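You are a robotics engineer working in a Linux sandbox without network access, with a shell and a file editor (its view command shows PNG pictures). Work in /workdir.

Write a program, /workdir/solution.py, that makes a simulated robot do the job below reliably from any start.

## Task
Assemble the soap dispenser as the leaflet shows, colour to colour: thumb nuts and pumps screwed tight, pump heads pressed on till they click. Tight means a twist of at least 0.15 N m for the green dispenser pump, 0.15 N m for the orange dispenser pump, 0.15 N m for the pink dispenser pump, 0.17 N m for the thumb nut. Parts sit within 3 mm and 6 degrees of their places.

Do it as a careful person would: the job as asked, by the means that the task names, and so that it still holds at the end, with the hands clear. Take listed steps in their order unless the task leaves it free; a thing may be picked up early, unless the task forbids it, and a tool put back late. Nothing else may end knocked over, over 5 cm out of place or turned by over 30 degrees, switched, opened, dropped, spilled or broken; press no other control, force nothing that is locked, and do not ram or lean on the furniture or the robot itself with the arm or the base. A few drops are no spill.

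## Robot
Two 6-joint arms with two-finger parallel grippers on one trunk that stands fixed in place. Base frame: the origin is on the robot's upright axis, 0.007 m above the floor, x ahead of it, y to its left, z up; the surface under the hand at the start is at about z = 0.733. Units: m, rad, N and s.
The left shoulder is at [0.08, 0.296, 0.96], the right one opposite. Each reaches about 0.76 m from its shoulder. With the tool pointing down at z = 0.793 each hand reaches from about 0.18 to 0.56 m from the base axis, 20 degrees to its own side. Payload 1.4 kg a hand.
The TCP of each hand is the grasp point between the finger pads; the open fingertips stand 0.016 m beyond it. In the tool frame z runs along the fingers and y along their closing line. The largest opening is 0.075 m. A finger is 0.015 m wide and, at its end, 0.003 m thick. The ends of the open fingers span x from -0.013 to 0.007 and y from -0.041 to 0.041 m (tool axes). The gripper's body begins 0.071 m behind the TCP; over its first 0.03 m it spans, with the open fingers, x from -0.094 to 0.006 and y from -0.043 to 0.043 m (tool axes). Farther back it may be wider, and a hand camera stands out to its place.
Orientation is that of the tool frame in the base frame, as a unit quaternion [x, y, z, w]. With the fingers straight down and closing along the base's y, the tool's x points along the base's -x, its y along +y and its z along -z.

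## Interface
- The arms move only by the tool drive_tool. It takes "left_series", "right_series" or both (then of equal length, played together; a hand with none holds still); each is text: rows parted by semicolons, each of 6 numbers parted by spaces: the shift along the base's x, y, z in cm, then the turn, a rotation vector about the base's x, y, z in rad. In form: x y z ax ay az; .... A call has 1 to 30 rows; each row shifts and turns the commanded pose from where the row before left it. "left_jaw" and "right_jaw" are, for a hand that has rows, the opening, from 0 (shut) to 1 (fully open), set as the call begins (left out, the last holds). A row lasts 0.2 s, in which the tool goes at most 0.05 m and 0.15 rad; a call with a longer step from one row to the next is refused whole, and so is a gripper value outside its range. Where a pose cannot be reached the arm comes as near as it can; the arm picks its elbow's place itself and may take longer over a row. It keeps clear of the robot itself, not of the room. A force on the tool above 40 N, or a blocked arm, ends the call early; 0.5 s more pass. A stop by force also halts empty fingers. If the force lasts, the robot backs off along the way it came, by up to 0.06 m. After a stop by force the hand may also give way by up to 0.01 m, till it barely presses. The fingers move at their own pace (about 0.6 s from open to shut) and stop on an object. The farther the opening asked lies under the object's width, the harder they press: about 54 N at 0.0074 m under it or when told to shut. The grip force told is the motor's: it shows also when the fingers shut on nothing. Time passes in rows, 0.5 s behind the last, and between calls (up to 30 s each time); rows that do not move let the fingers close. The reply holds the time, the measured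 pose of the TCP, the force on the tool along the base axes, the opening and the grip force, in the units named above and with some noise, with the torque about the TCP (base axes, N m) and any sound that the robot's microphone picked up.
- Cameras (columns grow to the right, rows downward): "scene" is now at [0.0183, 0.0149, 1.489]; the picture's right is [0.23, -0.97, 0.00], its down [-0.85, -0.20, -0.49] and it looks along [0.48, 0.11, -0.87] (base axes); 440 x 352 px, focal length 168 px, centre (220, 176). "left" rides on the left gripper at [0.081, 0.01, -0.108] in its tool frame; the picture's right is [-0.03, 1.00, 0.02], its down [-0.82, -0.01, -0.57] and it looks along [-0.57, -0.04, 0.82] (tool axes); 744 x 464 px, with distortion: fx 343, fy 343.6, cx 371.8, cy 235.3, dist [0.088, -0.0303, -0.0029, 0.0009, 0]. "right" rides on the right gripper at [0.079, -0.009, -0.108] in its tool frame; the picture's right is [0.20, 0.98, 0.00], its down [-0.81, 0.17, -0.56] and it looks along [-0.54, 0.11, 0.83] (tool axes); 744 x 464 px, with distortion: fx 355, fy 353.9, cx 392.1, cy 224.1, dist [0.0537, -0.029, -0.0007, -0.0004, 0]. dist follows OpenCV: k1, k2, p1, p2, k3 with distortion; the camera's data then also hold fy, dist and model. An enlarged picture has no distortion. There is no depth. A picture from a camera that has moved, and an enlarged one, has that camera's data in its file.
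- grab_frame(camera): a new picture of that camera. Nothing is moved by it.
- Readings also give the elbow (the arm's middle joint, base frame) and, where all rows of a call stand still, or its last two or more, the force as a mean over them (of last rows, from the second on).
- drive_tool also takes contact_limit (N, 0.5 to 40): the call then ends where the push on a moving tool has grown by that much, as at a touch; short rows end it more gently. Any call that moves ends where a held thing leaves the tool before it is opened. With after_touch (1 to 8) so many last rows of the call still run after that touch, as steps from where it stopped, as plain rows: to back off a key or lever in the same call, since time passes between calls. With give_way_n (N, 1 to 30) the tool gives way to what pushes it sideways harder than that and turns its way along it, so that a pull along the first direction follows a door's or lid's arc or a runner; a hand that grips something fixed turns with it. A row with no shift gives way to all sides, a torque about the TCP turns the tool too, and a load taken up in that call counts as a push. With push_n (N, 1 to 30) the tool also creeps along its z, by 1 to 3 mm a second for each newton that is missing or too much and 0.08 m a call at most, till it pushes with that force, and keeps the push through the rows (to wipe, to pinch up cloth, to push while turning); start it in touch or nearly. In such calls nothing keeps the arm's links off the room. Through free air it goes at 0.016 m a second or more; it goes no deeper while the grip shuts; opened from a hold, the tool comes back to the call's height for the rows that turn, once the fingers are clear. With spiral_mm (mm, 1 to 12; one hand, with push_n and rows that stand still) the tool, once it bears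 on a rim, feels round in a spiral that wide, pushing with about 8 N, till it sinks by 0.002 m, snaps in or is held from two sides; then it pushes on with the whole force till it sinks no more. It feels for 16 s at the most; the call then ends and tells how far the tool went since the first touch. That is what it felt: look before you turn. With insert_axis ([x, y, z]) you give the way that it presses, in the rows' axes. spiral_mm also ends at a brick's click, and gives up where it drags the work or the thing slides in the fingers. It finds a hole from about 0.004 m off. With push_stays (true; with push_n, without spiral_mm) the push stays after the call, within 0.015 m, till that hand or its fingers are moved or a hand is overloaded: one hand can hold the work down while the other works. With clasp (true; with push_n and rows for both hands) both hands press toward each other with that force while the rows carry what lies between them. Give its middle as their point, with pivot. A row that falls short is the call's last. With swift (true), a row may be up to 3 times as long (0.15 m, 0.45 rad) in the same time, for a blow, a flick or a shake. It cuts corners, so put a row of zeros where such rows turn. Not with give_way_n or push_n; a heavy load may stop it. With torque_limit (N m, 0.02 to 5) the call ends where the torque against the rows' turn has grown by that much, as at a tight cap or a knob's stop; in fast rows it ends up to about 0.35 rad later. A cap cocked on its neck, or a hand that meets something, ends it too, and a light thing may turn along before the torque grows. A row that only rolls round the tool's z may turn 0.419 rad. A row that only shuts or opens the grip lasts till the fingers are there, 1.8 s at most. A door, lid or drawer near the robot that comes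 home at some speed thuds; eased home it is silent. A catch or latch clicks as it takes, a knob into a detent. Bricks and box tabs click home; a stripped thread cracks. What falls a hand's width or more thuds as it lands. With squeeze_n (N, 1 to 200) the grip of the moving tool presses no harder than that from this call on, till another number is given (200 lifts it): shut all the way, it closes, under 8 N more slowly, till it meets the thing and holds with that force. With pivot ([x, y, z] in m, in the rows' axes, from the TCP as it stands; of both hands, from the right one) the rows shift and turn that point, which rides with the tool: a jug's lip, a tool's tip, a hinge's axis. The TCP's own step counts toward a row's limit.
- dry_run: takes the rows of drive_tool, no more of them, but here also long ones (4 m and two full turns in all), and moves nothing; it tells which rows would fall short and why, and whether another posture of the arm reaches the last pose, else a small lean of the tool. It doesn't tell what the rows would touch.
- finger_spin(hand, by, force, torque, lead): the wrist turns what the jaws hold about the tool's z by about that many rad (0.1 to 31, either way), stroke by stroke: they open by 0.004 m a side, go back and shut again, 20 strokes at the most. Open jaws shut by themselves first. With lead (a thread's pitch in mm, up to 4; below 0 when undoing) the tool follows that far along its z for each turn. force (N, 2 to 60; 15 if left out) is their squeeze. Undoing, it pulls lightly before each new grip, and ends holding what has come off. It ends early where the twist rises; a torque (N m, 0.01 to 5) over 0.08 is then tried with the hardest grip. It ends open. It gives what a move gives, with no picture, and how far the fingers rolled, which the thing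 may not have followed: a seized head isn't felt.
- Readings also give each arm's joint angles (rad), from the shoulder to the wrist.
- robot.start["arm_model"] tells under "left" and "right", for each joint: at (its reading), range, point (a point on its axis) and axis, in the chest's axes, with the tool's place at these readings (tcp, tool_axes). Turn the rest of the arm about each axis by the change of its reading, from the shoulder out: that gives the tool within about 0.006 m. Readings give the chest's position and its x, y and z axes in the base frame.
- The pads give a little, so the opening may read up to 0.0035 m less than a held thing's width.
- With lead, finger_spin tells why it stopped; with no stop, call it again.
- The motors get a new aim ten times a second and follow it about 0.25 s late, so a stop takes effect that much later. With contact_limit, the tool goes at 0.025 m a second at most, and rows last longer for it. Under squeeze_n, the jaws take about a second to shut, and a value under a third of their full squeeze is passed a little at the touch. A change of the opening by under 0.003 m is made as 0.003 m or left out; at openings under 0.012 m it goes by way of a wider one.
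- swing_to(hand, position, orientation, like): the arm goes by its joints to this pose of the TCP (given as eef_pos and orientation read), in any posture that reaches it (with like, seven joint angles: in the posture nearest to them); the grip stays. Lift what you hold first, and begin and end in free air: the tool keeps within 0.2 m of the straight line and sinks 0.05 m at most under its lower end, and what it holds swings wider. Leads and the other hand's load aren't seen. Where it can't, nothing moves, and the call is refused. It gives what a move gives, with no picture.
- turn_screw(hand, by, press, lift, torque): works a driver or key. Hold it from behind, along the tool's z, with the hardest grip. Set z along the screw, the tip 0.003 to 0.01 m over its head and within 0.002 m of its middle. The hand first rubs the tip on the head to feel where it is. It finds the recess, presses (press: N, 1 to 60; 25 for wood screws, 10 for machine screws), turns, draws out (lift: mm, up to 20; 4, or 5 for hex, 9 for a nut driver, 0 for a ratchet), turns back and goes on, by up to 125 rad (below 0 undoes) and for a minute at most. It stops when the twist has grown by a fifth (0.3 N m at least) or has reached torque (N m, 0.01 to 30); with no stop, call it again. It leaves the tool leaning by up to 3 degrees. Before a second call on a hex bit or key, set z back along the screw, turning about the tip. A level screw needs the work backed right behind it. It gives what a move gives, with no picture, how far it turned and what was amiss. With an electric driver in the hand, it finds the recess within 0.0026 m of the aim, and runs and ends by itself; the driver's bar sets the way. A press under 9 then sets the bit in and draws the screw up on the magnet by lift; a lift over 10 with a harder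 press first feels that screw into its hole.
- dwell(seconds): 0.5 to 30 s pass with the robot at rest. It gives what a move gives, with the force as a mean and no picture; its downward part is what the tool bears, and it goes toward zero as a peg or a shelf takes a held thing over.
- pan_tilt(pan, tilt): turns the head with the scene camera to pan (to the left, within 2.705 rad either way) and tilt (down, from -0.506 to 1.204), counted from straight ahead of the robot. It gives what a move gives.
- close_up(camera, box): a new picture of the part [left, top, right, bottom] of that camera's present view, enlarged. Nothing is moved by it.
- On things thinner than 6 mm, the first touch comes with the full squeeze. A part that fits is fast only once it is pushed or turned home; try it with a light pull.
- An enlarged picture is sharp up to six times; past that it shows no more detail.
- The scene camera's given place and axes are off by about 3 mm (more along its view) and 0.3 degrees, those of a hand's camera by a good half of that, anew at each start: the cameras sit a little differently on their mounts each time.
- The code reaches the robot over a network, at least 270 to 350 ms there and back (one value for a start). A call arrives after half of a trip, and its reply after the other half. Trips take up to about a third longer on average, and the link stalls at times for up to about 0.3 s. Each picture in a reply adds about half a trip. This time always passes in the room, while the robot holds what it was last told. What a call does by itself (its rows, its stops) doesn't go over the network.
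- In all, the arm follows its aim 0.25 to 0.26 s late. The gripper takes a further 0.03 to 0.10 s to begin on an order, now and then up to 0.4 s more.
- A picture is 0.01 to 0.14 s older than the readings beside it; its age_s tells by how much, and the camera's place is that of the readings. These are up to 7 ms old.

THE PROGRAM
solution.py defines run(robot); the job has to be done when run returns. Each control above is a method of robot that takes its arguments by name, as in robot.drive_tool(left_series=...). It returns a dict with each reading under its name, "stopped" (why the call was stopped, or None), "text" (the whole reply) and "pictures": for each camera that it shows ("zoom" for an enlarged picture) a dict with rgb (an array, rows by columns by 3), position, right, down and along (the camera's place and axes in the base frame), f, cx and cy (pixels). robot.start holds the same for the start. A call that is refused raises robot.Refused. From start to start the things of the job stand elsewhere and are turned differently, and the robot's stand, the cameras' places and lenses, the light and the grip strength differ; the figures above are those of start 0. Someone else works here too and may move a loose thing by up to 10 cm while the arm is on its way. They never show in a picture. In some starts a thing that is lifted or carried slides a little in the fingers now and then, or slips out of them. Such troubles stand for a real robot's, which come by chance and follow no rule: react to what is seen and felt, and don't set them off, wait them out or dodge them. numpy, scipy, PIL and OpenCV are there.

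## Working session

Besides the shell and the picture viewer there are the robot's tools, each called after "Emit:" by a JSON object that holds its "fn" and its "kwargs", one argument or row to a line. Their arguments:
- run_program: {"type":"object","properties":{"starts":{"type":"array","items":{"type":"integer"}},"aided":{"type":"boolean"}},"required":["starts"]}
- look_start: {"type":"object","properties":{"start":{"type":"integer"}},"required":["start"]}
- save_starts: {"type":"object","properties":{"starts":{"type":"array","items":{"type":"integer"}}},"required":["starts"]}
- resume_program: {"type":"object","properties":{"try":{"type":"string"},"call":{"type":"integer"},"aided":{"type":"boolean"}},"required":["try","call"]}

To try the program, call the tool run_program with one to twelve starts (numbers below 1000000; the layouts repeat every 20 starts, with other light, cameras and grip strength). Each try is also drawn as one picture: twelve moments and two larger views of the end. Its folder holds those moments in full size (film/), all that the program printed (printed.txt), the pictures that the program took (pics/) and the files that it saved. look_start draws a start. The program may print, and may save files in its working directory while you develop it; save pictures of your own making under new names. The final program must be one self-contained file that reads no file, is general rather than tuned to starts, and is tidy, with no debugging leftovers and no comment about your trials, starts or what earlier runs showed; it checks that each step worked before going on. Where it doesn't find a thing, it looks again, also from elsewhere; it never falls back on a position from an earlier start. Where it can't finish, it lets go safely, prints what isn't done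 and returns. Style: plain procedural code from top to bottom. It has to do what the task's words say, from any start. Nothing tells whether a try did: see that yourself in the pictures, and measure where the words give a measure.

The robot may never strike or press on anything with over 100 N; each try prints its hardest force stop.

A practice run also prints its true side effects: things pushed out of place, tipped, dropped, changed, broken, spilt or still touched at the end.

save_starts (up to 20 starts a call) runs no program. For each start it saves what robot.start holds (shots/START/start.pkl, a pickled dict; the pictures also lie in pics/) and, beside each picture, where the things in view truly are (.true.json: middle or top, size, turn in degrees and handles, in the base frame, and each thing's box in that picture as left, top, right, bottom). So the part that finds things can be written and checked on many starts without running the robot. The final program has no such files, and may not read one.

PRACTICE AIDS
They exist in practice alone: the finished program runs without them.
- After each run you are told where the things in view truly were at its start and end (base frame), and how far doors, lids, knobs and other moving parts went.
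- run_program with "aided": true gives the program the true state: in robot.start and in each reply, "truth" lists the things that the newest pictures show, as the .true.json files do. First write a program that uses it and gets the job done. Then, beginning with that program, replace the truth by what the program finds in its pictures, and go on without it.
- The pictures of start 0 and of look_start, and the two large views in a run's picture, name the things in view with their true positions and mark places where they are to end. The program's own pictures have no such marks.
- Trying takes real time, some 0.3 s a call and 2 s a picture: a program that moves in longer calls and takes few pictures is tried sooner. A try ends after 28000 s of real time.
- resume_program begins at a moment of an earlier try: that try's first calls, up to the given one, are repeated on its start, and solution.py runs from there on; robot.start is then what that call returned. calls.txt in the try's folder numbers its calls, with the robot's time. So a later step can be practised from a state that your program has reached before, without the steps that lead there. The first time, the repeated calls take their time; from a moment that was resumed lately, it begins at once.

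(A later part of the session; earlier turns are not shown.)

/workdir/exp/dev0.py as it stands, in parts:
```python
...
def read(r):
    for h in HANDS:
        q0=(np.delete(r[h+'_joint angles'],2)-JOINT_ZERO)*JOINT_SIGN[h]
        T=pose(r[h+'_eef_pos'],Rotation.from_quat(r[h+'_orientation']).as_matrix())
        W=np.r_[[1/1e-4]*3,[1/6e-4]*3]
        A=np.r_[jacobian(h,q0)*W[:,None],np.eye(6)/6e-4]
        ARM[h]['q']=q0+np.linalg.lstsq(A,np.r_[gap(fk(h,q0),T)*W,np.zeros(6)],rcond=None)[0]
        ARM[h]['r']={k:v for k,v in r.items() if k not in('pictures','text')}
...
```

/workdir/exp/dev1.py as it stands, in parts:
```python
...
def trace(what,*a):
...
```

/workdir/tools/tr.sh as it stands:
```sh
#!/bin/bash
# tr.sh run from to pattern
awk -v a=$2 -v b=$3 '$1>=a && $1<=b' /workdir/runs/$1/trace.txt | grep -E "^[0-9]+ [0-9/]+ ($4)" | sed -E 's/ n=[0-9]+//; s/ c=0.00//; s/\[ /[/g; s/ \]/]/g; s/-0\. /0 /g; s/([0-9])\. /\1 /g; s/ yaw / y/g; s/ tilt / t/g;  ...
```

```bash
cd /workdir; tools/tr.sh 019_start114 1582 1727 'do|TROUBLE|lower|seen|held|SAID|press|over|grip|put|below|recog' 200 | grep -v "SAID stops so far: 1, the hardest at 96 N$"
```

```text
1582 recognised orange head (18) 1.64 0.37 [-211 -163.7 9.9] y17 t0.0 | 0.70 0.26 [-220.4 -153.9 8.6] y161 t90.0 TRUE [-210.4 -163.6 10.] y16 t0
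1582 recognised orange head (1) 1.65 0.38 [-211 -163.5 9.7] y17 t0.6 TRUE [-210.4 -163.6 10.] y16 t0
1582 do orange head left False lean 0 [-205.5 8.3 10.] y15 t0.0
1588 seen orange head f=0.45 s=0.18 c=1.37 [-0.4 -0.1 0.][0 0 -0.9] at [-211.6 -163.7 9.9] y17 t0.0 TRUE [-210.4 -163.6 10.] y16 t0
1591 seen orange head f=0.47 s=0.17 c=1.36 [0 0 0.1][0 0 -0.2] at [-211.6 -163.7 10.] y16 t0.0 TRUE [-210.4 -163.6 10.] y16 t0
1597 grip 19.4 20.86
1600 held orange head f=0.78 s=0.32 [0.4 0 -0.6][-0.1 0.4 0.4] at [-205.6 -160.7 47.9] y16 t1.2 TRUE [-204.4 -160.7 48.1] y16 t1
1600 held orange head f=0.79 s=0.32 [0.5 0 -0.7][-0.1 0.4 0.4] at [-205.5 -160.8 48.1] y16 t1.1 TRUE [-204.4 -160.7 48.1] y16 t1
1603 held orange head f=0.72 s=0.34 [0 0.1 -0.2][-0.1 0 0.1] at [-205.4 9.4 47.] y15 t0.4 TRUE [-204.4 8.4 47.1] y15 t1
1603 held orange head f=0.72 s=0.34 [0.1 0.1 -0.2][-0.1 -0.1 0.2] at [-205.4 9.4 47.] y15 t0.4 TRUE [-204.4 8.4 47.1] y15 t1
1603 over 0.84 4.58
1606 put [2.2 4.4 0.1][1 -0.6 -0.] F [-0.5 -0.4 1.4] [0.01 0.05 0.05] dq [0 20 -5 0 -9 2.] open 19.4 grip 55.1
1614 recognised orange head (20) 1.96 0.71 [-203.5 12 10.2] y15 t0.0 | 1.69 0.46 [-202 13.5 9.8] y-147 t180.0 TRUE [-202.8 12.2 10.] y15 t0
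1614 recognised orange head (1) 2.03 0.71 [-203.9 12.2 11.] y15 t0.6 TRUE [-202.8 12.2 10.] y15 t0
1614 do orange head left True lean -30 [0 -8.1 119.] y0 t0.0
1619 seen orange head f=0.70 s=0.25 c=1.19 [0.3 0.3 -0.][0 0 0.4] at [-203.3 12.4 10.3] y15 t0.0 TRUE [-202.8 12.2 10.] y15 t0
1622 seen orange head f=0.75 s=0.32 c=1.17 [-0.1 0.3 -0.1][0 0 0.6] at [-203.3 12.7 10.2] y16 t0.0 TRUE [-202.8 12.2 10.] y15 t0
1625 grip 19.6 20.86
1628 held orange head f=0.50 s=0.29 [-0.3 0.1 -0.][0.4 -0.3 -0.6] at [-203 12.4 46.] y16 t0.3 TRUE [-202.8 12.2 46.1] y15 t0
1628 held orange head f=0.56 s=0.29 [-0.7 0.4 0.6][0 -0.9 0.] at [-202.8 12.5 45.3] y16 t0.9 TRUE [-202.8 12.2 46.1] y15 t0
1633 held orange head f=0.26 s=0.15 [1.6 0.4 0.9][-0.6 0.6 1.] at [-0.2 -8.3 145.1] y-1 t0.5 TRUE [-0.2 -10 144.3] y-1 t0
1633 held orange head f=0.41 s=0.19 [2.8 -0.2 7.9][-0.1 2.9 0.3] at [-0.6 -4.1 139.3] y-0 t2.9 TRUE [-0.2 -10 144.3] y-1 t0
1633 over 0.26 6.17
1636 held orange head f=0.30 s=0.13 [-2.9 0.5 -1.4][-0.7 -1.2 1.2] at [0.4 -11.8 139.6] y-1 t1.1 TRUE [0.3 -14.2 145.3] y-1 t3
1636 held orange head f=0.46 s=0.30 [-7.9 -0.4 0.9][0.3 -3.5 -0.3] at [-0.2 -14.8 135.5] y1 t3.4 TRUE [0.3 -14.2 145.3] y-1 t3
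1636 below orange pump f=0.74 s=0.46 [0.1 0.2 0.][0 0 0.] at [0 0.2 83.2] y0 t0.0 TRUE [0 0 83.2] y74 t0
1640 lower 0 [0 -1.5 6.6][-0.4 0 0.] F [2.4 0.5 0.7] [-0.1 0.11 0.06] dq [-3 12 13 -15 13 8.] open 19.6 grip 55.
1642 held orange head f=0.43 s=0.14 [0.5 -0.3 0.1][0.5 0.2 -0.7] at [-1.1 -8.2 125.3] y1 t0.3 TRUE [-0.4 -8.6 134.2] y-1 t1
1642 held orange head f=0.39 s=0.18 [5 0 2.9][-0.2 3.2 0.4] at [-0.8 -3.4 124.7] y-0 t2.9 TRUE [-0.4 -8.6 134.2] y-1 t1
1643 lower 0 [1 -4.2 1.3][-0.6 0.1 -0.7] F [1.5 1 0.] [0.03 0.05 0.04] dq [-3 -13 3 -6 3 2.] open 19.6 grip 54.
1645 held orange head f=0.24 s=0.12 [-4.2 0.1 -1.7][-0.1 -4.2 0.3] at [0.9 -14.6 120.9] y-1 t4.7 TRUE [1.1 -14.9 131.2] y-1 t3
1645 held orange head f=0.41 s=0.24 [-5.7 -0.8 0.4][0.9 -0.3 -1.1] at [0.2 -15.7 117.9] y1 t0.9 TRUE [1.1 -14.9 131.2] y-1 t3
1648 held orange head f=0.51 s=0.20 [-0.3 -0.3 -0.4][0.5 -1.2 -0.5] at [1.4 -10.4 137.2] y0 t1.8 TRUE [2 -10.5 150.3] y-3 t2
1648 held orange head f=0.42 s=0.20 [4.6 0.4 5.2][-2.2 0.9 4.6] at [1.6 -3.9 134.1] y-5 t0.4 TRUE [2 -10.5 150.3] y-3 t2
1648 below orange pump f=0.80 s=0.40 [-0.3 0.3 0.][0 0 0.] at [-0.2 0.5 83.2] y0 t0.0 TRUE [0 0 83.2] y74 t0
1652 lower 1 [-2 -0.1 6.6][-0.2 0.4 0.2] F [2.9 0.3 0.5] [-0.02 0.17 0.01] dq [-4 -16 15 -22 2 9.] open 19.6 grip 55.2
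1654 held orange head f=0.38 s=0.19 [2 1.4 1.1][-2.1 3.7 2.7] at [-1.1 -5.8 125.5] y-3 t3.6 TRUE [-0.5 -7.2 139.3] y-3 t1
1654 held orange head f=0.35 s=0.16 [5.1 0.5 3.3][-2.8 1.9 4.7] at [-1.9 -1.7 125.3] y-5 t1.9 TRUE [-0.5 -7.2 139.3] y-3 t1
1655 press 6 [-4.7 -3.4 19.4][1.6 0.6 -3.3] F [-3 -0.2 3.2] [0.06 -0.16 -0.] dq [1 30 8 8 -36 2.] open 19.6 grip 55.1
1656 press 10 [-5.3 -3.8 18.6][1.4 0.9 -3.3] F [-0.8 -0.7 8.2] [-0.01 -0.03 -0.04] dq [1 48 27 12 -79 4.] open 19.6 grip 55.3
1657 press 14 [-5.8 -4.2 17.9][1.3 1 -3.3] F [-2.6 0.2 10.9] [0.01 -0.14 -0.05] dq [0 69 41 20 -122 6.] open 19.6 grip 55.
1658 press 18 [-6.1 -4.4 17.6][1.2 1.1 -3.4] F [0.3 -0.2 16.] [0.06 0.01 -0.02] dq [0 91 54 30 -166 4.] open 19.6 grip 55.5
1659 press 22 [-7.2 -4.6 16.6][1.1 1.4 -3.3] F [-0.3 -0.2 20.8] [0 0 -0.04] dq [0 113 66 40 -211 7.] open 19.6 grip 55.2
1660 press 26 [-9.7 -5.4 14.4][0.9 1.9 -3.3] F [-2.6 -0.7 22.6] [0.08 -0.1 -0.04] dq [-1 134 75 46 -254 8.] open 19.6 grip 55.
1661 press 30 [-10.9 -5.7 10.5][0.8 2.4 -3.3] F [-0.7 0.2 26.8] [-0.09 -0.01 -0.09] dq [2 148 87 59 -298 10.] open 19.6 grip 55.4
1662 press 34 [-11.8 -5.9 9.][0.7 2.7 -3.3] F [-2.3 0.3 30.1] [-0.09 -0.07 -0.04] dq [0 168 100 68 -343 11.] open 19.6 grip 54.9
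1663 press 38 [-12.8 -7.8 6.][0.1 2.8 -3.3] F [-2.6 -0.5 31.5] [0.07 0 -0.09] dq [1 189 109 80 -378 13.] open 19.6 grip 55.
1667 held orange head f=0.31 s=0.10 [4.1 1.2 1.7][-2.4 5.9 3.9] at [0.5 -4 138.6] y-5 t5.8 TRUE [-0.4 -8.6 153.3] y-2 t8
1667 held orange head f=0.20 s=0.07 [12 -0.6 5.3][0.9 9.2 -1.5] at [-0.4 4.1 138.2] y2 t9.0 TRUE [-0.4 -8.6 153.3] y-2 t8
1667 below orange pump f=0.69 s=0.34 [0.3 -0.4 0.][0 0 0.] at [0.1 0.2 83.2] y0 t0.0 TRUE [0 0 83.2] y74 t0
1676 lower 2 [-0.8 -1 9.2][0 -0.2 -0.2] F [-3.2 -1.4 -0.1] [0.06 -0.16 -0.06] dq [4 24 -24 16 -7 -11.] open 19.6 grip 54.9
1678 held orange head f=0.50 s=0.29 [-4.9 -1.3 -1.5][0.3 -9.4 2.6] at [-2 -12.5 129.] y-2 t9.4 TRUE [-1.4 -11.6 142.3] y2 t2
1678 held orange head f=0.46 s=0.33 [-4 -0.7 -4.8][-0.6 -11.8 2.6] at [-1.6 -12.2 132.7] y-3 t11.8 TRUE [-1.4 -11.6 142.3] y2 t2
1679 lower 2 [-0.6 -3.5 1.8][-0.6 -0.1 -0.4] F [3.9 0.6 -1.2] [-0.02 0.12 0.05] dq [-4 -4 -12 5 18 2.] open 19.6 grip 55.5
1681 held orange head f=0.44 s=0.14 [0.2 0.1 0.1][2.1 0.5 -3.7] at [-0.3 -10.4 120.8] y4 t0.2 TRUE [-0.6 -12.2 130.2] y5 t13
1681 held orange head f=0.31 s=0.15 [6.8 -0.1 3.5][2.6 4.5 -4.4] at [-1.2 -3.7 120.7] y5 t4.0 TRUE [-0.6 -12.2 130.2] y5 t13
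1684 held orange head f=0.48 s=0.18 [-0.1 -0.1 -0.][0.2 -0.3 -0.3] at [-1.7 -8.7 133.7] y1 t0.7 TRUE [-1.6 -10.2 143.3] y1 t13
1684 held orange head f=0.29 s=0.13 [1.7 2.3 3.3][-7.3 4.3 11.6] at [-1.6 -5.9 131.1] y-14 t3.8 TRUE [-1.6 -10.2 143.3] y1 t13
1684 below orange pump f=0.78 s=0.29 [0 -0.1 0.][0 0 0.] at [0.1 0 83.2] y0 t0.0 TRUE [0 0 83.2] y74 t0
1688 lower 3 [-0.4 0.8 7.2][-0.2 0.1 -0.1] F [-2 -1.6 1.] [0.02 -0.06 -0.01] dq [2 18 2 -9 9 3.] open 19.6 grip 54.9
1690 held orange head f=0.45 s=0.19 [2.1 1.5 1.2][-2.3 3.3 3.1] at [0.8 -5.2 126.4] y-4 t3.1 TRUE [-0.4 -8.6 137.3] y0 t13
1690 held orange head f=0.43 s=0.21 [0.1 0.9 3.9][-1.8 2.3 2.3] at [0.5 -5.5 123.2] y-3 t2.2 TRUE [-0.4 -8.6 137.3] y0 t13
1691 lower 3 [3.7 -1.3 4.9][-0.4 -0.2 -0.6] F [-0.8 0.3 -0.2] [0.03 -0.01 0.] dq [-6 -13 16 -12 0 1.] open 19.6 grip 55.2
1693 held orange head f=0.44 s=0.18 [3.1 -0.4 1.4][0.9 0.6 -1.5] at [2.2 -4.8 123.3] y1 t0.2 TRUE [2 -10.5 133.2] y4 t10
1693 held orange head f=0.43 s=0.18 [3.6 -0.1 -0.3][0.6 -0.9 -1.3] at [2.5 -4.9 125.2] y1 t1.3 TRUE [2 -10.5 133.2] y4 t10
1694 press 6 [0.9 -2 18.6][-1.8 0.3 1.3] F [0 0.5 3.9] [-0.02 0.04 0.01] dq [-3 30 13 -2 -32 1.] open 19.6 grip 54.7
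1695 press 10 [0.5 -2.6 17.8][-2 0.3 1.3] F [1.3 0.2 8.] [-0.05 0.02 0.02] dq [-2 52 24 -3 -74 2.] open 19.6 grip 55.2
1696 press 14 [-0.2 -2.7 16.9][-2 0.6 1.3] F [-0.8 0.8 13.7] [-0.13 -0.12 -0.05] dq [-1 73 36 -6 -121 4.] open 19.6 grip 54.5
1697 press 18 [-1 -2.3 16.][-2 0.6 1.4] F [-4.1 -1.5 16.2] [0.06 -0.31 -0.03] dq [-4 98 41 -1 -164 4.] open 19.6 grip 54.4
1698 press 22 [-1 -2.3 15.5][-2 0.6 1.4] F [0.2 -0.8 21.3] [-0.06 -0.04 -0.02] dq [-1 120 52 0 -209 6.] open 19.6 grip 55.1
1699 press 26 [-2.8 -2.9 13.6][-2.2 0.9 1.4] F [-1.1 -0.3 23.4] [-0.07 -0.11 -0.] dq [-2 143 56 1 -253 7.] open 19.6 grip 55.
1700 press 30 [-3.6 -3.5 10.4][-2.4 1.4 1.4] F [-2.9 -0.5 25.2] [0.02 -0.2 -0.01] dq [-3 156 74 -7 -295 9.] open 19.6 grip 55.7
1701 press 34 [-4.6 -3.8 8.2][-2.5 1.9 1.5] F [-1 -0.8 29.5] [0.13 -0.06 -0.02] dq [-4 171 90 -13 -339 12.] open 19.6 grip 54.8
1702 SAID stops so far: 1, the hardest at 96 N | stopped in row 2 (left hand): the force on the tool passed its limit at 96 N (the readings are from after the stop); the commanded pose is now the meas
1704 TROUBLE orange head stopped in row 2 (left hand): the force on the tool passed its limit at 96 N (the readings are from after the stop); the commanded pose is now the measured one
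1710 held orange head f=0.08 s=0.02 [-1.6 0.1 -0.5][0.3 -1.4 -0.8] at [-201.3 10.8 42.6] y17 t1.6 TRUE [-203.7 14.2 65.1] y29 t138
1710 held orange head f=0.38 s=0.27 [-8.7 -1.6 -3.8][5.2 -5.5 -10.] at [-199  4.1 42.8] y27 t5.5 TRUE [-203.7 14.2 65.1] y29 t138
1710 over 0.24 14.74
1712 put [-0.2 0.5 -2.5][-0.1 -0.1 0.1] F [0.8 -0.3 0.6] [-0.02 0.05 -0.01] dq [2 11 11 -9 11 5.] open 18.5 grip 55.2
1723 recognised green head (11) 2.32 0.91 [69.2 -158.9 9.9] y-173 t0.0 | 1.98 0.66 [70.4 -159.6 9.9] y-8 t180.0 TRUE [69.4 -158.5 10.] y-173 t0
1723 recognised orange head (17) 1.85 0.56 [-202.6 23.8 10.] y28 t180.0 | 1.60 0.42 [-204.3 23.8 10.] y-137 t0.0 TRUE [-202 23 10.] y25 t180
1727 recognised orange head (21) 2.13 0.68 [-202.8 23.2 9.9] y28 t180.0 | 1.72 0.48 [-205 21.1 10.1] y-120 t0.0 TRUE [-202 23 10.] y25 t180
1727 recognised orange head (1) 2.14 0.68 [-202.8 23.2 10.1] y28 t178.9 TRUE [-202 23 10.] y25 t180
1727 TROUBLE orange head no grasp takes it to its seat
```

```bash
cd /workdir; grep -n "^def " src/d_arm.py; sed -n '/^def drive/,/^def travel/p' src/d_arm.py
```

```text
19:def weight_torques(hand, q):
30:def joint_errors(hand, q, x):
35:def mounting(hand, x):
39:def rescaled(T, factor):
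46:def true_tool(hand, q, x=None):
51:def solve(hand, T):
59:def joints(hand):
63:def tool(hand):
67:def true_camera(hand, x):
72:def take_readings(reply):
85:def carry(hand):
91:def wake(robot):
103:def hide_own_hand(view, hand):
113:def hide_arms(view, hands):
122:def zoom_box(frame, middle, zoom):
128:def hand_picture(robot, hand, at=None, zoom=1.0):
139:def locate_hand(robot, hand, doubtful=None):
173:def finger_balls():
190:def hand_balls(hand, opening):
199:def part_balls(part):
212:def arm_balls(hand, q, opening, load=None):
227:def furniture():
241:def distances(things, points, radii, enough=0.03):
262:def obstacles(*ignored):
269:def other_hand(hand):
273:def trunk_room(hand, q):
281:def clearance(hand, q, things):
293:def find_route(hand, goal, berth):
333:def restate_aims(robot):
346:def drive(robot, hand, aims, jaw=None, **options):
383:def led(hand, path):
394:def settle(robot, hand, T, tolerance=0.0007, points=None, upright=0.4):
425:def straight(A, B, step):
431:def slide(robot, hand, T, step=0.008, jaw=None):
438:def travel(robot, hand, goal):
454:def set_jaw(robot, hand, opening, **options):
458:def strain(hand, q, force=(0, 0, 0), torque=(0, 0, 0)):
464:def rest_posture(hand):
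477:def park(robot, hand):
482:def calibrate(robot, hand):
def drive(robot, hand, aims, jaw=None, **options):
    """Send the motors through these joint aims, a row or more for each.

    False if the arm's reach or a torque limit ended the move; any other stop is an error."""
    arm, rows = ARM[hand], []
    for aim in aims:
        aim = np.clip(aim, np.maximum(JOINT_LOW, [-9, -9, -1.2, -9, -9, -9]) + 0.005, JOINT_HIGH - 0.005)
        count = 1
        while True:
            poses = fk(hand, np.linspace(arm["aim"], aim, count + 1))
            steps = np.array([gap(a, b) for a, b in zip(poses, poses[1:])])
            excess = max(np.linalg.norm(steps[:, :3], axis=1).max() / 0.035, np.linalg.norm(steps[:, 3:], axis=1).max() / 0.145,
                         np.abs(aim - arm["aim"]).max() / count / 0.2) / (2.5 if options.get("swift") else 1)
            if excess <= 1:
                break
            count = max(count + 1, int(count * excess))
        rows += ["%.4f %.4f %.4f %.6f %.6f %.6f" % (*(s[:3] * 100), *s[3:]) for s in steps]
        arm["aim"] = aim
    if jaw is not None:
        arm["jaw"] = float(np.clip(jaw, 0, FULL_OPENING))
        options[hand + "_jaw"] = arm["jaw"] / FULL_OPENING
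    for first in range(0, len(rows), 30):
        reply = robot.drive_tool(**{hand + "_series": ";".join(rows[first:first + 30])}, **options)
        take_readings(reply)
        arm.update(said=reply["text"], stop=str(reply["stopped"]))
        trace("drive", hand, reply)
        if reply["stopped"] or "out of reach" in reply["text"]:
            arm["aim"], stop = arm["q"], arm["stop"]
            if "left the tool" in stop and arm["held"] is not None:
                arm["held"].update(T=None, last=arm["held"]["T"])
                arm["held"] = None
            restate_aims(robot)
            require(not reply["stopped"] or "torque" in stop and "torque_limit" in options, stop)
            return False
    return True


def led(hand, path):
    """Aims that take the joints along a path in spite of their friction and play."""
    aims, last = [], joints(hand)
    ahead = np.clip(ARM[hand]["aim"] - last - ARM[hand]["bias"], -0.5 * FRICTION, 0.5 * FRICTION)
    for q in path:
        moves = np.abs(q - last) * LEVERS > 0.0003
        ahead, last = np.where(moves, np.sign(q - last) * FRICTION, ahead), np.where(moves, q, last)
        aims.append(last + ahead + ARM[hand]["bias"])
    return aims


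def settle(robot, hand, T, tolerance=0.0007, points=None, upright=0.4):
    """Ease the tool to a pose close by; the miss is judged at world points that ride with it."""
    arm = ARM[hand]
    points = T[None, :3, 3] if points is None else np.atleast_2d(points)
    way = np.zeros(6)

    def misses(q):
        now = true_tool(hand, q)
        off = (apply(now @ inv(T), points) - points) * [1, 1, upright]
        return np.r_[off.ravel() / np.sqrt(len(points)), 0.03 * gap(T, now)[3:]]

    for attempt in range(8):
        miss = misses(joints(hand))
        if np.linalg.norm(miss) < tolerance * (1 + attempt / 8):
            break
        rates = np.array([misses(joints(hand) + 1e-4 * e) - miss for e in np.eye(6)]).T / 1e-4
        options = []
        for chosen in itertools.product((0, 1), repeat=6):
            A = rates * chosen
            step = np.linalg.solve(A.T @ A + 0.02 ** 2 * np.eye(6), -A.T @ miss)
            options.append((np.linalg.norm(miss + A @ step) + 0.0003 * LEVERS @ chosen, step))
        step = min(options[1:], key=lambda option: option[0])[1]
        ahead = arm["aim"] - joints(hand) - arm["bias"]
        fresh = np.maximum(np.minimum(ahead * np.sign(step), 1.3 * FRICTION), 0.8 * FRICTION) * np.sign(step)
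        ahead = np.where(step * way > 0, ahead, np.where(step != 0, fresh, np.clip(ahead, -0.5 * FRICTION, 0.5 * FRICTION)))
        way = np.sign(step)
        drive(robot, hand, [joints(hand) + arm["bias"] + ahead + step])
    trace("settle", hand, attempt, np.linalg.norm(misses(joints(hand))))
    return np.linalg.norm(misses(joints(hand)))


def straight(A, B, step):
    d = gap(A, B)
    count = int(max(np.linalg.norm(d[:3]) / step, np.linalg.norm(d[3:]) / 0.1)) + 1
    return np.array([nudged(A, d * (i + 1) / count) for i in range(count)])


def slide(robot, hand, T, step=0.008, jaw=None):
    """Move the tool in a straight line, or as far along it as the arm reaches."""
    path, room = solve(hand, straight(tool(hand), T, step))
    path = path[np.minimum.accumulate(room) > -0.1]
    return len(path) > 0 and drive(robot, hand, led(hand, path), jaw)


def travel(robot, hand, goal):
```

```bash
cd /workdir/tools; cat cv.py; python3 cv.py /tmp/a.png 019_start114:1628,1633,1636,1642,1645,1648
```

```text
# cv.py out run:n,n,n ... : crops of kept confirm/held views round the part
import sys
from dv import *
def part_of(w,W,V):
    name=w.split(' ',1)[1] if w.split()[0] in('confirm','held','hunt') else w
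    P=[p for p in W['parts'] if p['name']==name and p['T'] is not None]
    if not P: return None
    v=V[-1];mid=np.array(v['rgb'].shape[1::-1])/2
    return min(P,key=lambda p:np.linalg.norm(project(v,middle_of(p))[0]-mid))
if __name__=='__main__':
    ims=[]
    for a in sys.argv[2:]:
        run,ns=a.split(':');ns=[int(x) for x in ns.split(',')]
        for w,V,W in kept(run,lambda w,n:n in ns):
            WORLD.update(W);p=part_of(w,W,V)
            for v in V:
                im=draw(v,bodies(),[index_of(p)] if p else [0],1)
                im=cv2.resize(im,(496,309),interpolation=cv2.INTER_AREA);cv2.putText(im,'%s %d %s'%(run[4:],W['n'],w),(4,14),0,.45,(255,255,0));ims.append(im)
    while len(ims)%4: ims.append(ims[0]*0)
    sv(sys.argv[1],np.vstack([np.hstack(ims[i:i+4]) for i in range(0,len(ims),4)]))
```

View /tmp/a.png

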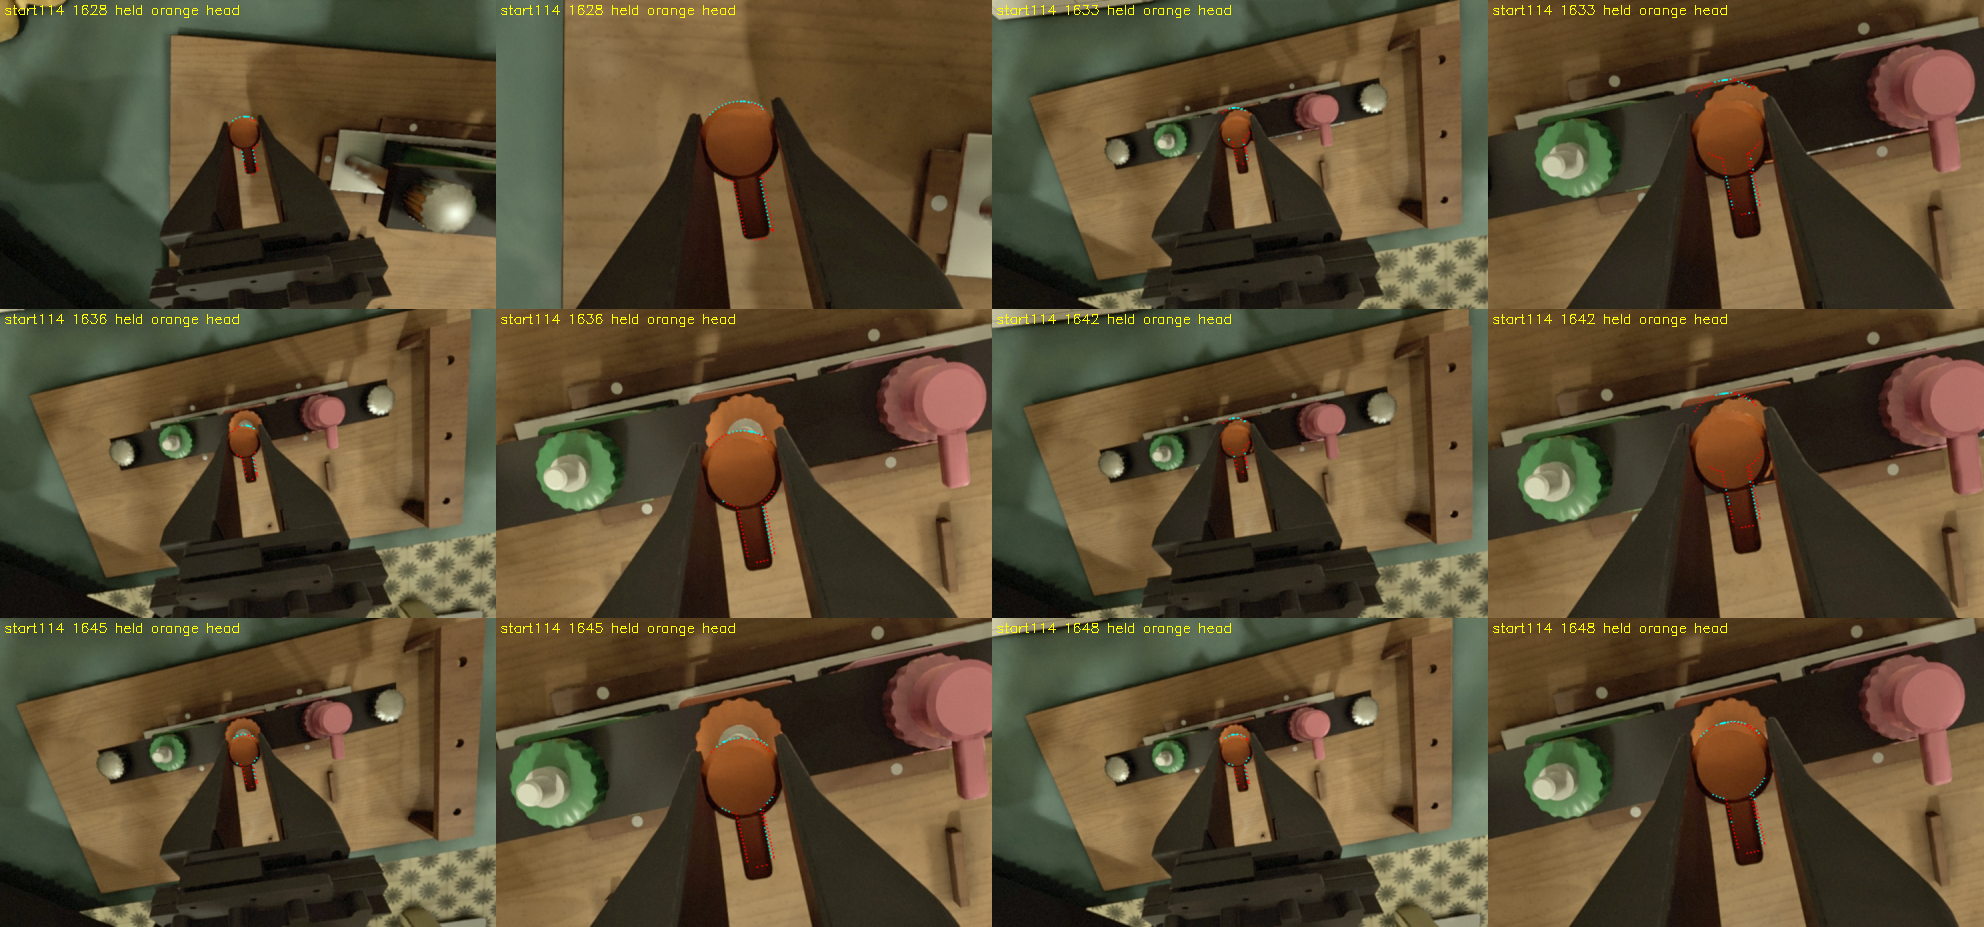

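```bash
cd /workdir; cat src/c_vis.py
```

```text
# ---------------------------------------------------------------- seeing

OPPONENT = np.array([[0.58, 0.58, 0.58], [1.4, -1.4, 0], [0.6, 0.6, -1.2]])


def project(view, X):
    d = (X - view["T"][:3, 3]) @ view["T"][:3, :3]
    return d[..., :2] / np.maximum(d[..., 2:], 1e-3) * view["f"] + view["c"], d[..., 2]


def rays(view, uv):
    """Directions through pixels, scaled so that their multiples are depths."""
    d = (np.asarray(uv, float) - view["c"]) / view["f"]
    return np.concatenate([d, np.ones(d.shape[:-1] + (1,))], -1) @ view["T"][:3, :3].T


def crossings(shape, origin, d):
    """Where each ray enters and leaves each solid, and the axis of the face that it enters by."""
    d = np.where(np.abs(d) < 1e-7, 1e-7, d).astype(np.float32)
    o, half = (origin - shape[:, 2:5]).astype(np.float32), shape[:, 5:8].astype(np.float32)
    middle = [-o[:, k] / d[:, k, None] for k in range(3)]
    reach = [half[:, k] / np.abs(d[:, k, None]) for k in range(3)]
    curved = shape[:, 0] != BOX
    flat = (d[:, :2] ** 2).sum(1)[:, None]
    aside = d[:, :1] * o[curved, 1] - d[:, 1:2] * o[curved, 0]
    inside = half[curved, 0] ** 2 - aside ** 2 / flat
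    for k in (0, 1):
        middle[k][:, curved] = -(d[:, :2] @ o[curved, :2].T) / flat
        reach[k][:, curved] = np.where(inside > 0, np.sqrt(np.abs(inside) / flat), -1)
    near = [m - r for m, r in zip(middle, reach)]
    enter = np.maximum(np.maximum(near[0], near[1]), near[2])
    leave = np.minimum(np.minimum(middle[0] + reach[0], middle[1] + reach[1]), middle[2] + reach[2])
    return enter, leave, np.where(enter == near[2], 2, enter == near[1])


def cast(bodies, view, uv):
    """Depth, body index, paint and face of what each pixel should show."""
    directions, n = rays(view, uv), len(uv)
    depth, owner = np.full(n, 9.0), np.full(n, -1)
    paint, face = np.zeros(n, int), np.zeros(n, int)
    for i, body in enumerate(bodies):
        shape = body["shape"]
        origin, d = apply(inv(body["T"]), view["T"][:3, 3]), directions @ body["T"][:3, :3]
        radius = np.linalg.norm(np.abs(shape[:, 2:5]) + shape[:, 5:8], axis=1).max()
        near = np.flatnonzero(origin @ origin - (d @ origin) ** 2 / (d * d).sum(1) < radius ** 2)
        if not len(near):
            continue
        enter, leave, side = crossings(shape, origin, d[near])
        for h in np.flatnonzero(shape[:, 0] == HOLE):
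            bored = (enter > enter[:, h, None] - 1e-5) & (enter < leave[:, h, None]) & (shape[:, 0] != HOLE)
            enter, side = np.where(bored, leave[:, h, None] + 1e-5, enter), np.where(bored, 3, side)
        enter = np.where((enter < leave) & (enter > 0.01) & (shape[:, 0] != HOLE), enter, 9)
        first, rows = enter.argmin(1), np.arange(len(near))
        won = enter[rows, first] < depth[near]
        at = near[won]
        depth[at], owner[at] = enter[rows, first][won], i
        paint[at], face[at] = shape[first[won], 1], side[rows, first][won]
    return depth, owner, paint, face


def contour(shape, eye, step):
    """Points along a shape's edges seen from the eye: sharp place, rounded place, tangent and kind of solid."""
    sharp, tangent, first, second, rounding, kinds = [], [], [], [], [], []

    def add(points, along, a, b, r):
        sharp.append(points)
        kinds.extend([kind] * len(points))
        for pile, value in ((tangent, along), (first, a), (second, b), (rounding, r)):
            pile.append(np.broadcast_to(value, points.shape))

    def ticks(half):
        n = int(np.clip(2 * half / step, 1, 20 + 300 * half))
        return ((np.arange(n) + 0.5) / n * 2 - 1)[:, None] * half

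    E = np.eye(3)
    for kind, paint, *numbers in shape:
        middle, half, r = np.array(numbers[:3]), np.array(numbers[3:6]), numbers[6]
        if paint == DESK:
            continue
        thin = half < 0.0003
        toward = np.sign(eye - middle)
        if kind == BOX:
            for k in np.flatnonzero(~thin):
                a, b = (k + 1) % 3, (k + 2) % 3
                line = middle + ticks(half[k] - r) * E[k]
                for sa, sb in ((1, 1), (1, -1), (-1, 1)):
                    if not (sa < 0 and thin[a] or sb < 0 and thin[b]):
                        na, nb = E[a] * sa * toward[a], E[b] * sb * toward[b]
                        add(line + (na + nb) * half, E[k], na, nb, r)
            continue
        angle = np.linspace(0, 2 * np.pi, int(np.clip(2 * np.pi * half[0] / step, 10, 90)), endpoint=False)
        out = np.stack([np.cos(angle), np.sin(angle), 0 * angle], 1)
        for s in (1,) if kind == DOME else (toward[2],) if thin[2] else (1, -1):
            add(middle + (out + s * UP) * half, out[:, [1, 0, 2]] * [-1, 1, 0], out, s * UP, r)
        away = np.hypot(*(eye - middle)[:2])
        if kind == ROD and away > half[0] and not thin[2]:
            for s in (1, -1):
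                a = np.arctan2(eye[1] - middle[1], eye[0] - middle[0]) + s * np.arccos(half[0] / away)
                out = np.array([np.cos(a), np.sin(a), 0])
                add(middle + out * half + ticks(half[2] - r) * UP, UP, out, out, 0.0)
    sharp, tangent, first, second, rounding = map(np.concatenate, (sharp, tangent, first, second, rounding))
    fa, fb = (((eye - sharp) * n).sum(1, keepdims=True) for n in (first, second))
    out = unit(np.where(fa * fb < 0, first * np.abs(fb) + second * np.abs(fa), first + second))
    return sharp, sharp + rounding * (out - first - second), tangent, np.array(kinds)


def in_sight(view, uv, margin=3):
    h, w = view["rgb"].shape[:2]
    ok = (uv[:, 0] > margin) & (uv[:, 0] < w - 1 - margin) & (uv[:, 1] > margin) & (uv[:, 1] < h - 1 - margin)
    at = np.clip(uv, 0, [w - 1, h - 1]).astype(int)
    return ok & (view["hidden"][at[:, 1], at[:, 0]] == 0)


def expected_edges(view, bodies, wanted, spacing=5):
    """Visible edge points of the wanted bodies, with the paints to either side of them."""
    piles = []
    for i in wanted:
        T = bodies[i]["T"]
        eye = apply(inv(T), view["T"][:3, 3])
        sharp, local, tangent, kind = contour(bodies[i]["shape"], eye, spacing * np.linalg.norm(eye) / view["f"])
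        piles.append((apply(T, sharp), tangent @ T[:3, :3].T, local, np.full(len(local), i), kind))
    sharp, tangent, local, owner, kind = (np.concatenate(p) for p in zip(*piles))
    uv, depth = project(view, sharp)
    keep = in_sight(view, uv) & (depth > 0.03)
    sharp, tangent, local, owner, kind, uv, depth = (a[keep] for a in (sharp, tangent, local, owner, kind, uv, depth))
    normal = unit(project(view, sharp + 1e-4 * tangent)[0] - uv)[:, ::-1] * [-1, 1]
    sides = np.r_[uv - 1.2 * normal, uv + 1.2 * normal, uv]
    seen, who, paint, face = (a.reshape(3, -1) for a in cast(bodies + WORLD["screens"], view, sides))
    differs = (paint[0] != paint[1]) | (face[0] != face[1]) | (np.abs(seen[0] - seen[1]) > 0.008)
    keep = np.where(kind == DOME, who[0] != who[1], differs) & (seen[2] > depth - 0.0008)
    return {"local": local[keep], "owner": owner[keep], "normal": normal[keep], "paints": paint[:2, keep].T}


def placed(edges, bodies):
    T = np.array([b["T"] for b in bodies])[edges["owner"]]
    return np.einsum("nij,nj->ni", T[:, :3, :3], edges["local"]) + T[:, :3, 3]


def profiles(view, edges, uv, reach):
    """How much the picture looks like each expected edge, at whole pixels along its normal."""
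    n = edges["normal"]
    line = (uv[:, None] + np.arange(-reach - 1, reach + 2)[:, None] * n[:, None]).astype(np.float32)
    along = (n[:, None, ::-1] * [-1.5, 1.5]).astype(np.float32)
    strip = sum(cv2.remap(view["soft"], line + s * along, None, cv2.INTER_LINEAR, borderMode=cv2.BORDER_REPLICATE)
                for s in (-1, 0, 1)) / 3
    step = strip[:, 2:] - strip[:, :-2]
    seen = step / (cv2.blur(strip, (7, 1))[:, 1:-1] + 10) @ OPPONENT.T
    a, b = edges["paints"].T
    wanted = unit(np.log((PAINT[b] + 10) / (PAINT[a] + 10)) @ OPPONENT.T)
    strength = np.linalg.norm(seen, axis=2)
    agree = np.clip((seen * wanted[:, None]).sum(2) / (strength + 1e-6) + 0.15, 0, 1) ** 2
    unsure = (a == b) | np.isin(a, (ANY, CHROME)) | np.isin(b, (ANY, CHROME))
    score = np.where(unsure[:, None], 0.6, agree) * strength ** 2 / (strength ** 2 + 0.2 ** 2)
    return score.astype(np.float32), np.linalg.norm(step, axis=2)


def candidates(score, slope, count=3):
    """Sub-pixel offsets and scores of the best few steps in each profile."""
    a, b, c = slope[:, :-2], slope[:, 1:-1], slope[:, 2:]
    worth = np.where((b >= a) & (b > c), score[:, 1:-1] * np.sqrt(b / (b.max(1, keepdims=True) + 1e-6)), 0)
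    offset = np.arange(b.shape[1]) - (b.shape[1] - 1) / 2 + np.clip((a - c) / np.minimum(2 * (a - 2 * b + c), -1e-6), -1, 1)
    best = np.argsort(-worth, axis=1)[:, :count]
    return np.take_along_axis(offset, best, 1), np.take_along_axis(worth, best, 1)


def spread(shift, turn):
    """Square root of the covariance of a nudge, from its deviations in m and in degrees."""
    return np.diag(np.r_[np.broadcast_to(shift, 3), np.radians(np.broadcast_to(turn, 3))])


def edge_rates(view, edges, X, pivot):
    """Pixels that each edge moves along its normal for a nudge of its body about the pivot."""
    uv, depth = project(view, X)
    n = edges["normal"]
    g = np.c_[n * view["f"], -(n * (uv - view["c"])).sum(1)] / depth[:, None] @ view["T"][:3, :3].T
    return np.c_[g, np.cross(X - pivot, g)]


def search(score, rates, start, width):
    """The most likely step, in deviations, by repeated sampling of the edge profiles."""
    rng = np.random.default_rng(0)
    pick = rng.permutation(len(score))[:450]
    score, rates = score[pick], rates[pick].astype(np.float32)
    reach = (score.shape[1] - 1) // 2
    rows = np.arange(len(score)) * score.shape[1]
    mean, cover = np.zeros(len(start)), np.eye(len(start)) * width ** 2
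    for _ in range(9):
        blur = np.clip(0.22 * np.sqrt(np.median(((rates @ cover) * rates).sum(1))), 0.8, 6)
        table = cv2.GaussianBlur(cv2.dilate(score, np.ones((1, 2 * int(blur) + 1))), (0, 1), blur)
        table[:, [0, -1]] = table.mean()
        steps = rng.multivariate_normal(mean, cover, 700).astype(np.float32)
        at = np.clip(steps @ rates.T + reach + 0.5, 0, 2 * reach).astype(int)
        merit = table.ravel()[rows + at].mean(1) - 0.002 * ((steps + start) ** 2).sum(1)
        best = steps[np.argsort(-merit)[:25]]
        mean, cover = best[:10].mean(0), 0.9 * np.cov(best.T) + 0.1 * cover
    return mean


def align(views, bodies, wanted, moving, pivot, root, coarse=1.0):
    """Nudge the moving things (bodies or a view) until the wanted bodies' edges lie on the pictured ones.

    Returns the mean edge score, the share of edges found and the remaining covariance of the nudge."""
    begun = [m["T"] for m in moving]
    sign = -1 if "rgb" in moving[0] else 1
    state = np.zeros(root.shape[1])
    result = {"score": 0.0, "found": 0.0, "count": 0, "cover": root @ root.T, "far": 0.0}
    for width in [w * coarse for w in (1.3, 0.4) if coarse] + [0, 0]:
        sets = []
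        for view in views:
            edges = expected_edges(view, bodies, wanted, 9 if width and len(wanted) > 1 else 4)
            if len(edges["owner"]) >= 6:
                X = placed(edges, bodies)
                sets.append((view, edges, project(view, X)[0], sign * edge_rates(view, edges, X, pivot) @ root))
        if not sets:
            return result
        rates = np.concatenate([s[3] for s in sets])
        reach = int(np.clip(2.5 * width * np.median(np.linalg.norm(rates, axis=1)), 6, 70))
        score, slope = (np.concatenate(p) for p in zip(*(profiles(*s[:3], reach) for s in sets)))
        if width:
            step = search(score, rates, state, width)
        else:
            offsets, worth = candidates(score, slope)
            step, rows = np.zeros(len(state)), np.arange(len(score))
            for scale in (3, 2.2, 1.6, 1.2, 1, 1):
                likely = worth / (1 + ((offsets - (rates @ step)[:, None]) / scale) ** 2) ** 2
                best = likely.argmax(1)
                weight = likely[rows, best] / (0.5 + len(rows) / 150)
                H = rates.T @ (rates * weight[:, None]) + np.eye(len(state))
                step = np.linalg.solve(H, rates.T @ (weight * offsets[rows, best]) - state)
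            result = {"score": likely.max(1).mean(), "found": (likely.max(1) > 0.08).mean(), "count": len(rows),
                      "cover": root @ np.linalg.inv(H) @ root.T, "far": np.linalg.norm(state + step)}
        state = state + step
        move = nudged(pose(pivot), root @ state) @ pose(-pivot)
        for m, T in zip(moving, begun):
            m["T"] = move @ T
    return result


def softened(rgb):
    return cv2.GaussianBlur(rgb.astype(np.float32), (0, 0), 0.8)


def view_of(picture):
    axes = np.stack([picture["right"], picture["down"], picture["along"]], 1)
    rgb = np.asarray(picture["rgb"])
    return {"rgb": rgb, "soft": softened(rgb), "f": picture["f"],
            "c": np.array([picture["cx"], picture["cy"]]) - 0.5, "hidden": np.zeros(rgb.shape[:2], np.uint8),
            "T": pose(picture["position"], Rotation.from_matrix(axes).as_matrix())}
```

```bash
cd /workdir
cat > tools/herr.py <<'E'
# herr.py run... : error of accepted in-hand estimate against the truth, one line per pick
import sys,re,numpy as np
def vec(s): return np.array([float(x) for x in s.split()])
for run in sys.argv[1:]:
    L=open('/workdir/runs/%s/trace.txt'%run).read().split('\n');cur=None;pair=[];out=[]
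    for l in L:
        m=re.match(r'(\d+) \S+ do (.*?) (left|right) (\w+) lean (\S+)',l)
        if m: cur=['%s %s %s %s %s:'%(m[1],m[2],m[3][0],m[4][0],m[5])];out.append(cur)
        m=re.match(r'(\d+) \S+ held .* s=(\S+) .* at \[(.*?)\] yaw (\S+) tilt (\S+) TRUE \[(.*?)\] yaw (\S+) tilt (\S+)',l)
        if m:
            pair.append((float(m[2])-.03*len(pair),vec(m[3])-vec(m[6]),float(m[5])-float(m[8])))
            if len(pair)==2:
                k=int(pair[1][0]>pair[0][0]);e=pair[k][1];cur.append('%.0f/%+.0f%s'%(np.hypot(*e[:2]),e[2],'*'*k));pair=[]
        if 'TROUBLE' in l and cur and len(cur)>1: cur.append('<'+l.split('TROUBLE')[1][:40]+'>');cur=['']
    print(run)
    for c in out:
        if len(c)>1: print('  ',' '.join(c[:15]),'...%d'%len(c) if len(c)>15 else '',c[-1] if len(c)>15 else '')
E
python3 tools/herr.py 019_start114 019_start105 019_start112 019_start109 019_start118
```

```text
019_start114
   112 nut l F 80.: 6/+2* 6/+2  
   204 green bottle l F 100.: 2/-1 0/-1  
   232 green bottle l T 60.: 1/+1 2/-1 2/-2  
   256 orange bottle l T -10.: 1/-0 1/-1 0/-0  
   289 pink bottle r T 30.: 1/+0 2/-2 1/-0  
   323 bar l T 10.: 0/-0 1/-1 1/-1  
   353 nut l F 52.19: 2/+1 1/+4  
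   387 nut l T -30.: 1/+1 3/+4 1/+1 1/+1  
   501 nut l T 60.: 2/+1 1/+2 1/+2 1/+1 1/+1 2/+3 2/+2  
   716 pink pump r T 50.: 2/+0 0/+0 1/-0 0/+0 1/-0 3/-0 6/-0* 6/-1 7/-1 7/-1 6/-1 6/-0 6/-1 3/-0* ...35 < pink pump it doesn't go onto its seat>
   912 pink pump r T 50.: 1/-1 0/+0 0/-0 0/-0 2/+0 4/+0 4/+0 5/-0 5/+0 5/+1 6/+0 6/-0 7/+0 6/-0 ...35 < pink pump it doesn't go onto its seat>
   1098 orange pump r T 50.: 1/+0 0/-0 2/-1 1/-0 1/-0 0/+0  
   1201 green pump r T 50.: 1/-0 2/+1 2/+0 2/+0 0/-0* 1/-0  
   1308 pink pump r F -60.: 1/-1 1/-0  
   1337 pink pump l T 60.: 1/-1 1/+0 1/+0 1/-1 1/-0 0/-1 0/-0 1/-1 1/+0 1/-0 1/-0 1/+0 1/-1 1/+0 ...18 1/-0
   1492 pink head l F 0.: 1/+0 5/+2*  
   1533 pink head l T 30.: 1/-0 1/+0 1/+0 2/+0 1/+0  
   1582 orange head l F 0.: 1/-0 1/-0  
   1614 orange head l T -30.: 0/-0 6/-5* 1/-10* 5/-9* 1/-13* 1/-13 2/-14 5/-15 1/-10* 2/-9 2/-10 4/-11 6/-10 < orange head stopped in row 2 (left hand>  
   1734 green head l T -20.: 1/+0 1/-1 1/+0 0/-0 < orange head no grasp takes it to its se>  
019_start105
   34 pink head l F 113.38: 1/-1 1/-1  
   69 orange bottle l T 10.: 2/+0 0/-0 1/-0  
   99 pink bottle l T -20.: 2/+0 0/+0 0/+1  
   131 green bottle l T 0.: 1/-1 0/-1 0/-0  
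   160 bar l T 10.: 0/-0 0/-0 0/+0  
   197 nut l T 50.: 3/+2 3/+1 6/-0* 5/-1 < nut it doesn't sit on its seat>  
   249 nut l F -110.: 2/+3* 9/+5  
   276 nut l T 60.: 2/+1 1/+12 1/+7 1/+1  
   399 nut l T 30.: 0/+3 2/+3 2/+3 2/+4 3/+2 2/+7 1/+2 2/+2 1/+2 2/+5 5/+6 1/+9 2/+6 2/+3 ...34 < nut it doesn't go onto its seat>
   577 nut l T 30.: 1/+3 5/+6 2/+8 4/+5 4/+6 1/+9 2/+2 2/+2 2/+2 1/+2 1/+2 1/+8 2/+5 6/+5 ...34 < nut it doesn't go onto its seat>
   734 nut l T 40.: 1/+3 1/+8 2/+11 3/+5 6/+5 3/+5 3/+5 4/+5 2/+6 3/+3 0/+2 1/+4 4/+3 2/+3 ...33 3/+1
   1067 green pump r T 50.: 1/-1 1/+0 1/-0 1/-1 1/+0 1/-1  
   1161 pink pump r T 40.: 1/+0 1/+0 1/-0 1/-1 1/-0 1/+0  
   1262 orange pump r T 40.: 1/+0 0/-0 1/+0 1/+0 1/+0 1/+1 1/+0 1/+1 1/+1 2/+1 2/+0 2/+1 3/+1 2/+1 ...35 < orange pump it doesn't go onto its seat>
   1433 orange pump r T 40.: 1/-0 1/-0 1/-0 2/+0 2/+1 1/-0 1/-1 0/+0 1/-0 2/+0 1/+1 1/+1 1/+1 1/+0 ...35 < orange pump it doesn't go onto its seat>
   1605 orange pump l T -30.: 1/-1 1/+1 1/+0 0/-0 0/+0*  
   1706 orange head l T -20.: 1/+0 1/-1 1/+0 1/-1  
   1748 green head l T -10.: 1/-0 1/-0 0/+0 1/-0  
   1790 pink head l F -60.: 1/+0 1/+0  
   1821 pink head l T -30.: 1/+0 2/-2 1/-1 2/-1  
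019_start112
   30 green bottle l T 0.: 2/-0 2/+2* 2/+3  
   72 orange bottle l T 10.: 2/-0 1/+0 0/+0  
   107 pink bottle l T -20.: 1/+1 1/+0 1/-1  
   139 bar l T 10.: 0/-1 0/-1 1/-0  
   189 nut l T 50.: 2/+2 2/+2 3/+1 3/+1 1/+2 3/+2 3/+1 3/+2 3/+2 3/+2 1/+2 2/+3 4/+2 2/+2 ...34 < nut it doesn't go onto its seat>
   362 nut l T -40.: 2/-0* 1/-4* 1/-3* 1/-3  
   476 nut l T 50.: 1/+2 3/+2 3/+2 3/+1 1/+2 4/+1 3/+1 1/+2 4/+1 8/-2* 1/-2 2/+5 4/-2 < nut it isn't where it was expected>  
019_start109
   147 orange bottle l T 40.: 1/+1 2/+2 2/+1  
   177 pink bottle l T 40.: 2/+2 1/-1 2/+0 < pink bottle it doesn't sit on its seat>  
   239 green bottle l T 0.: 1/+0 1/-2 1/-1  
   328 bar l T 10.: 1/+1 0/+0 1/+0 < nut no hand gets at it>  
   389 nut l T 50.: 4/+2 5/+3 4/+3 2/+1 3/+3 5/+3 3/+2 1/+3 3/+3 1/+2 3/+3 1/+3 3/+2 3/+3 ...27 < nut it isn't where it was expected>
   849 nut l T -40.: 2/+0 1/+3* 2/+2 2/+0 2/+1 7/+6 2/-0 2/-1 4/+4 2/-2 1/-2 5/+6 7/+3 1/-2 ...34 < nut it doesn't go onto its seat>
019_start118
   33 pink head r F 29.54: 2/+1 2/+1  
   57 orange bottle r T 50.: 1/+0 1/+0 1/-0  
   88 green bottle l T 30.: 1/-1 0/-0 1/-0  
   113 pink bottle r T 30.: 2/-0 1/-0 1/-0  
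   150 bar l T 30.: 1/-0 0/-0 < bar it has slid too far in the fingers>  
   193 bar l T 30.: 1/-1 1/-1 0/-0  
   227 nut l T 50.: 4/+1 4/+1 4/+1 4/+1 3/+1 6/+1 3/+0 3/+1 4/+3 3/+1 4/+1 4/+4 3/+1 3/+2 ...17 2/+1
   471 nut r T 50.: 5/+1* 5/+2 5/+2 4/+1 4/+1 4/+2 4/+2 3/+2 5/+2 2/+2 2/+2 4/+6 1/+2 1/+2 ...34 < nut it doesn't go onto its seat>
```

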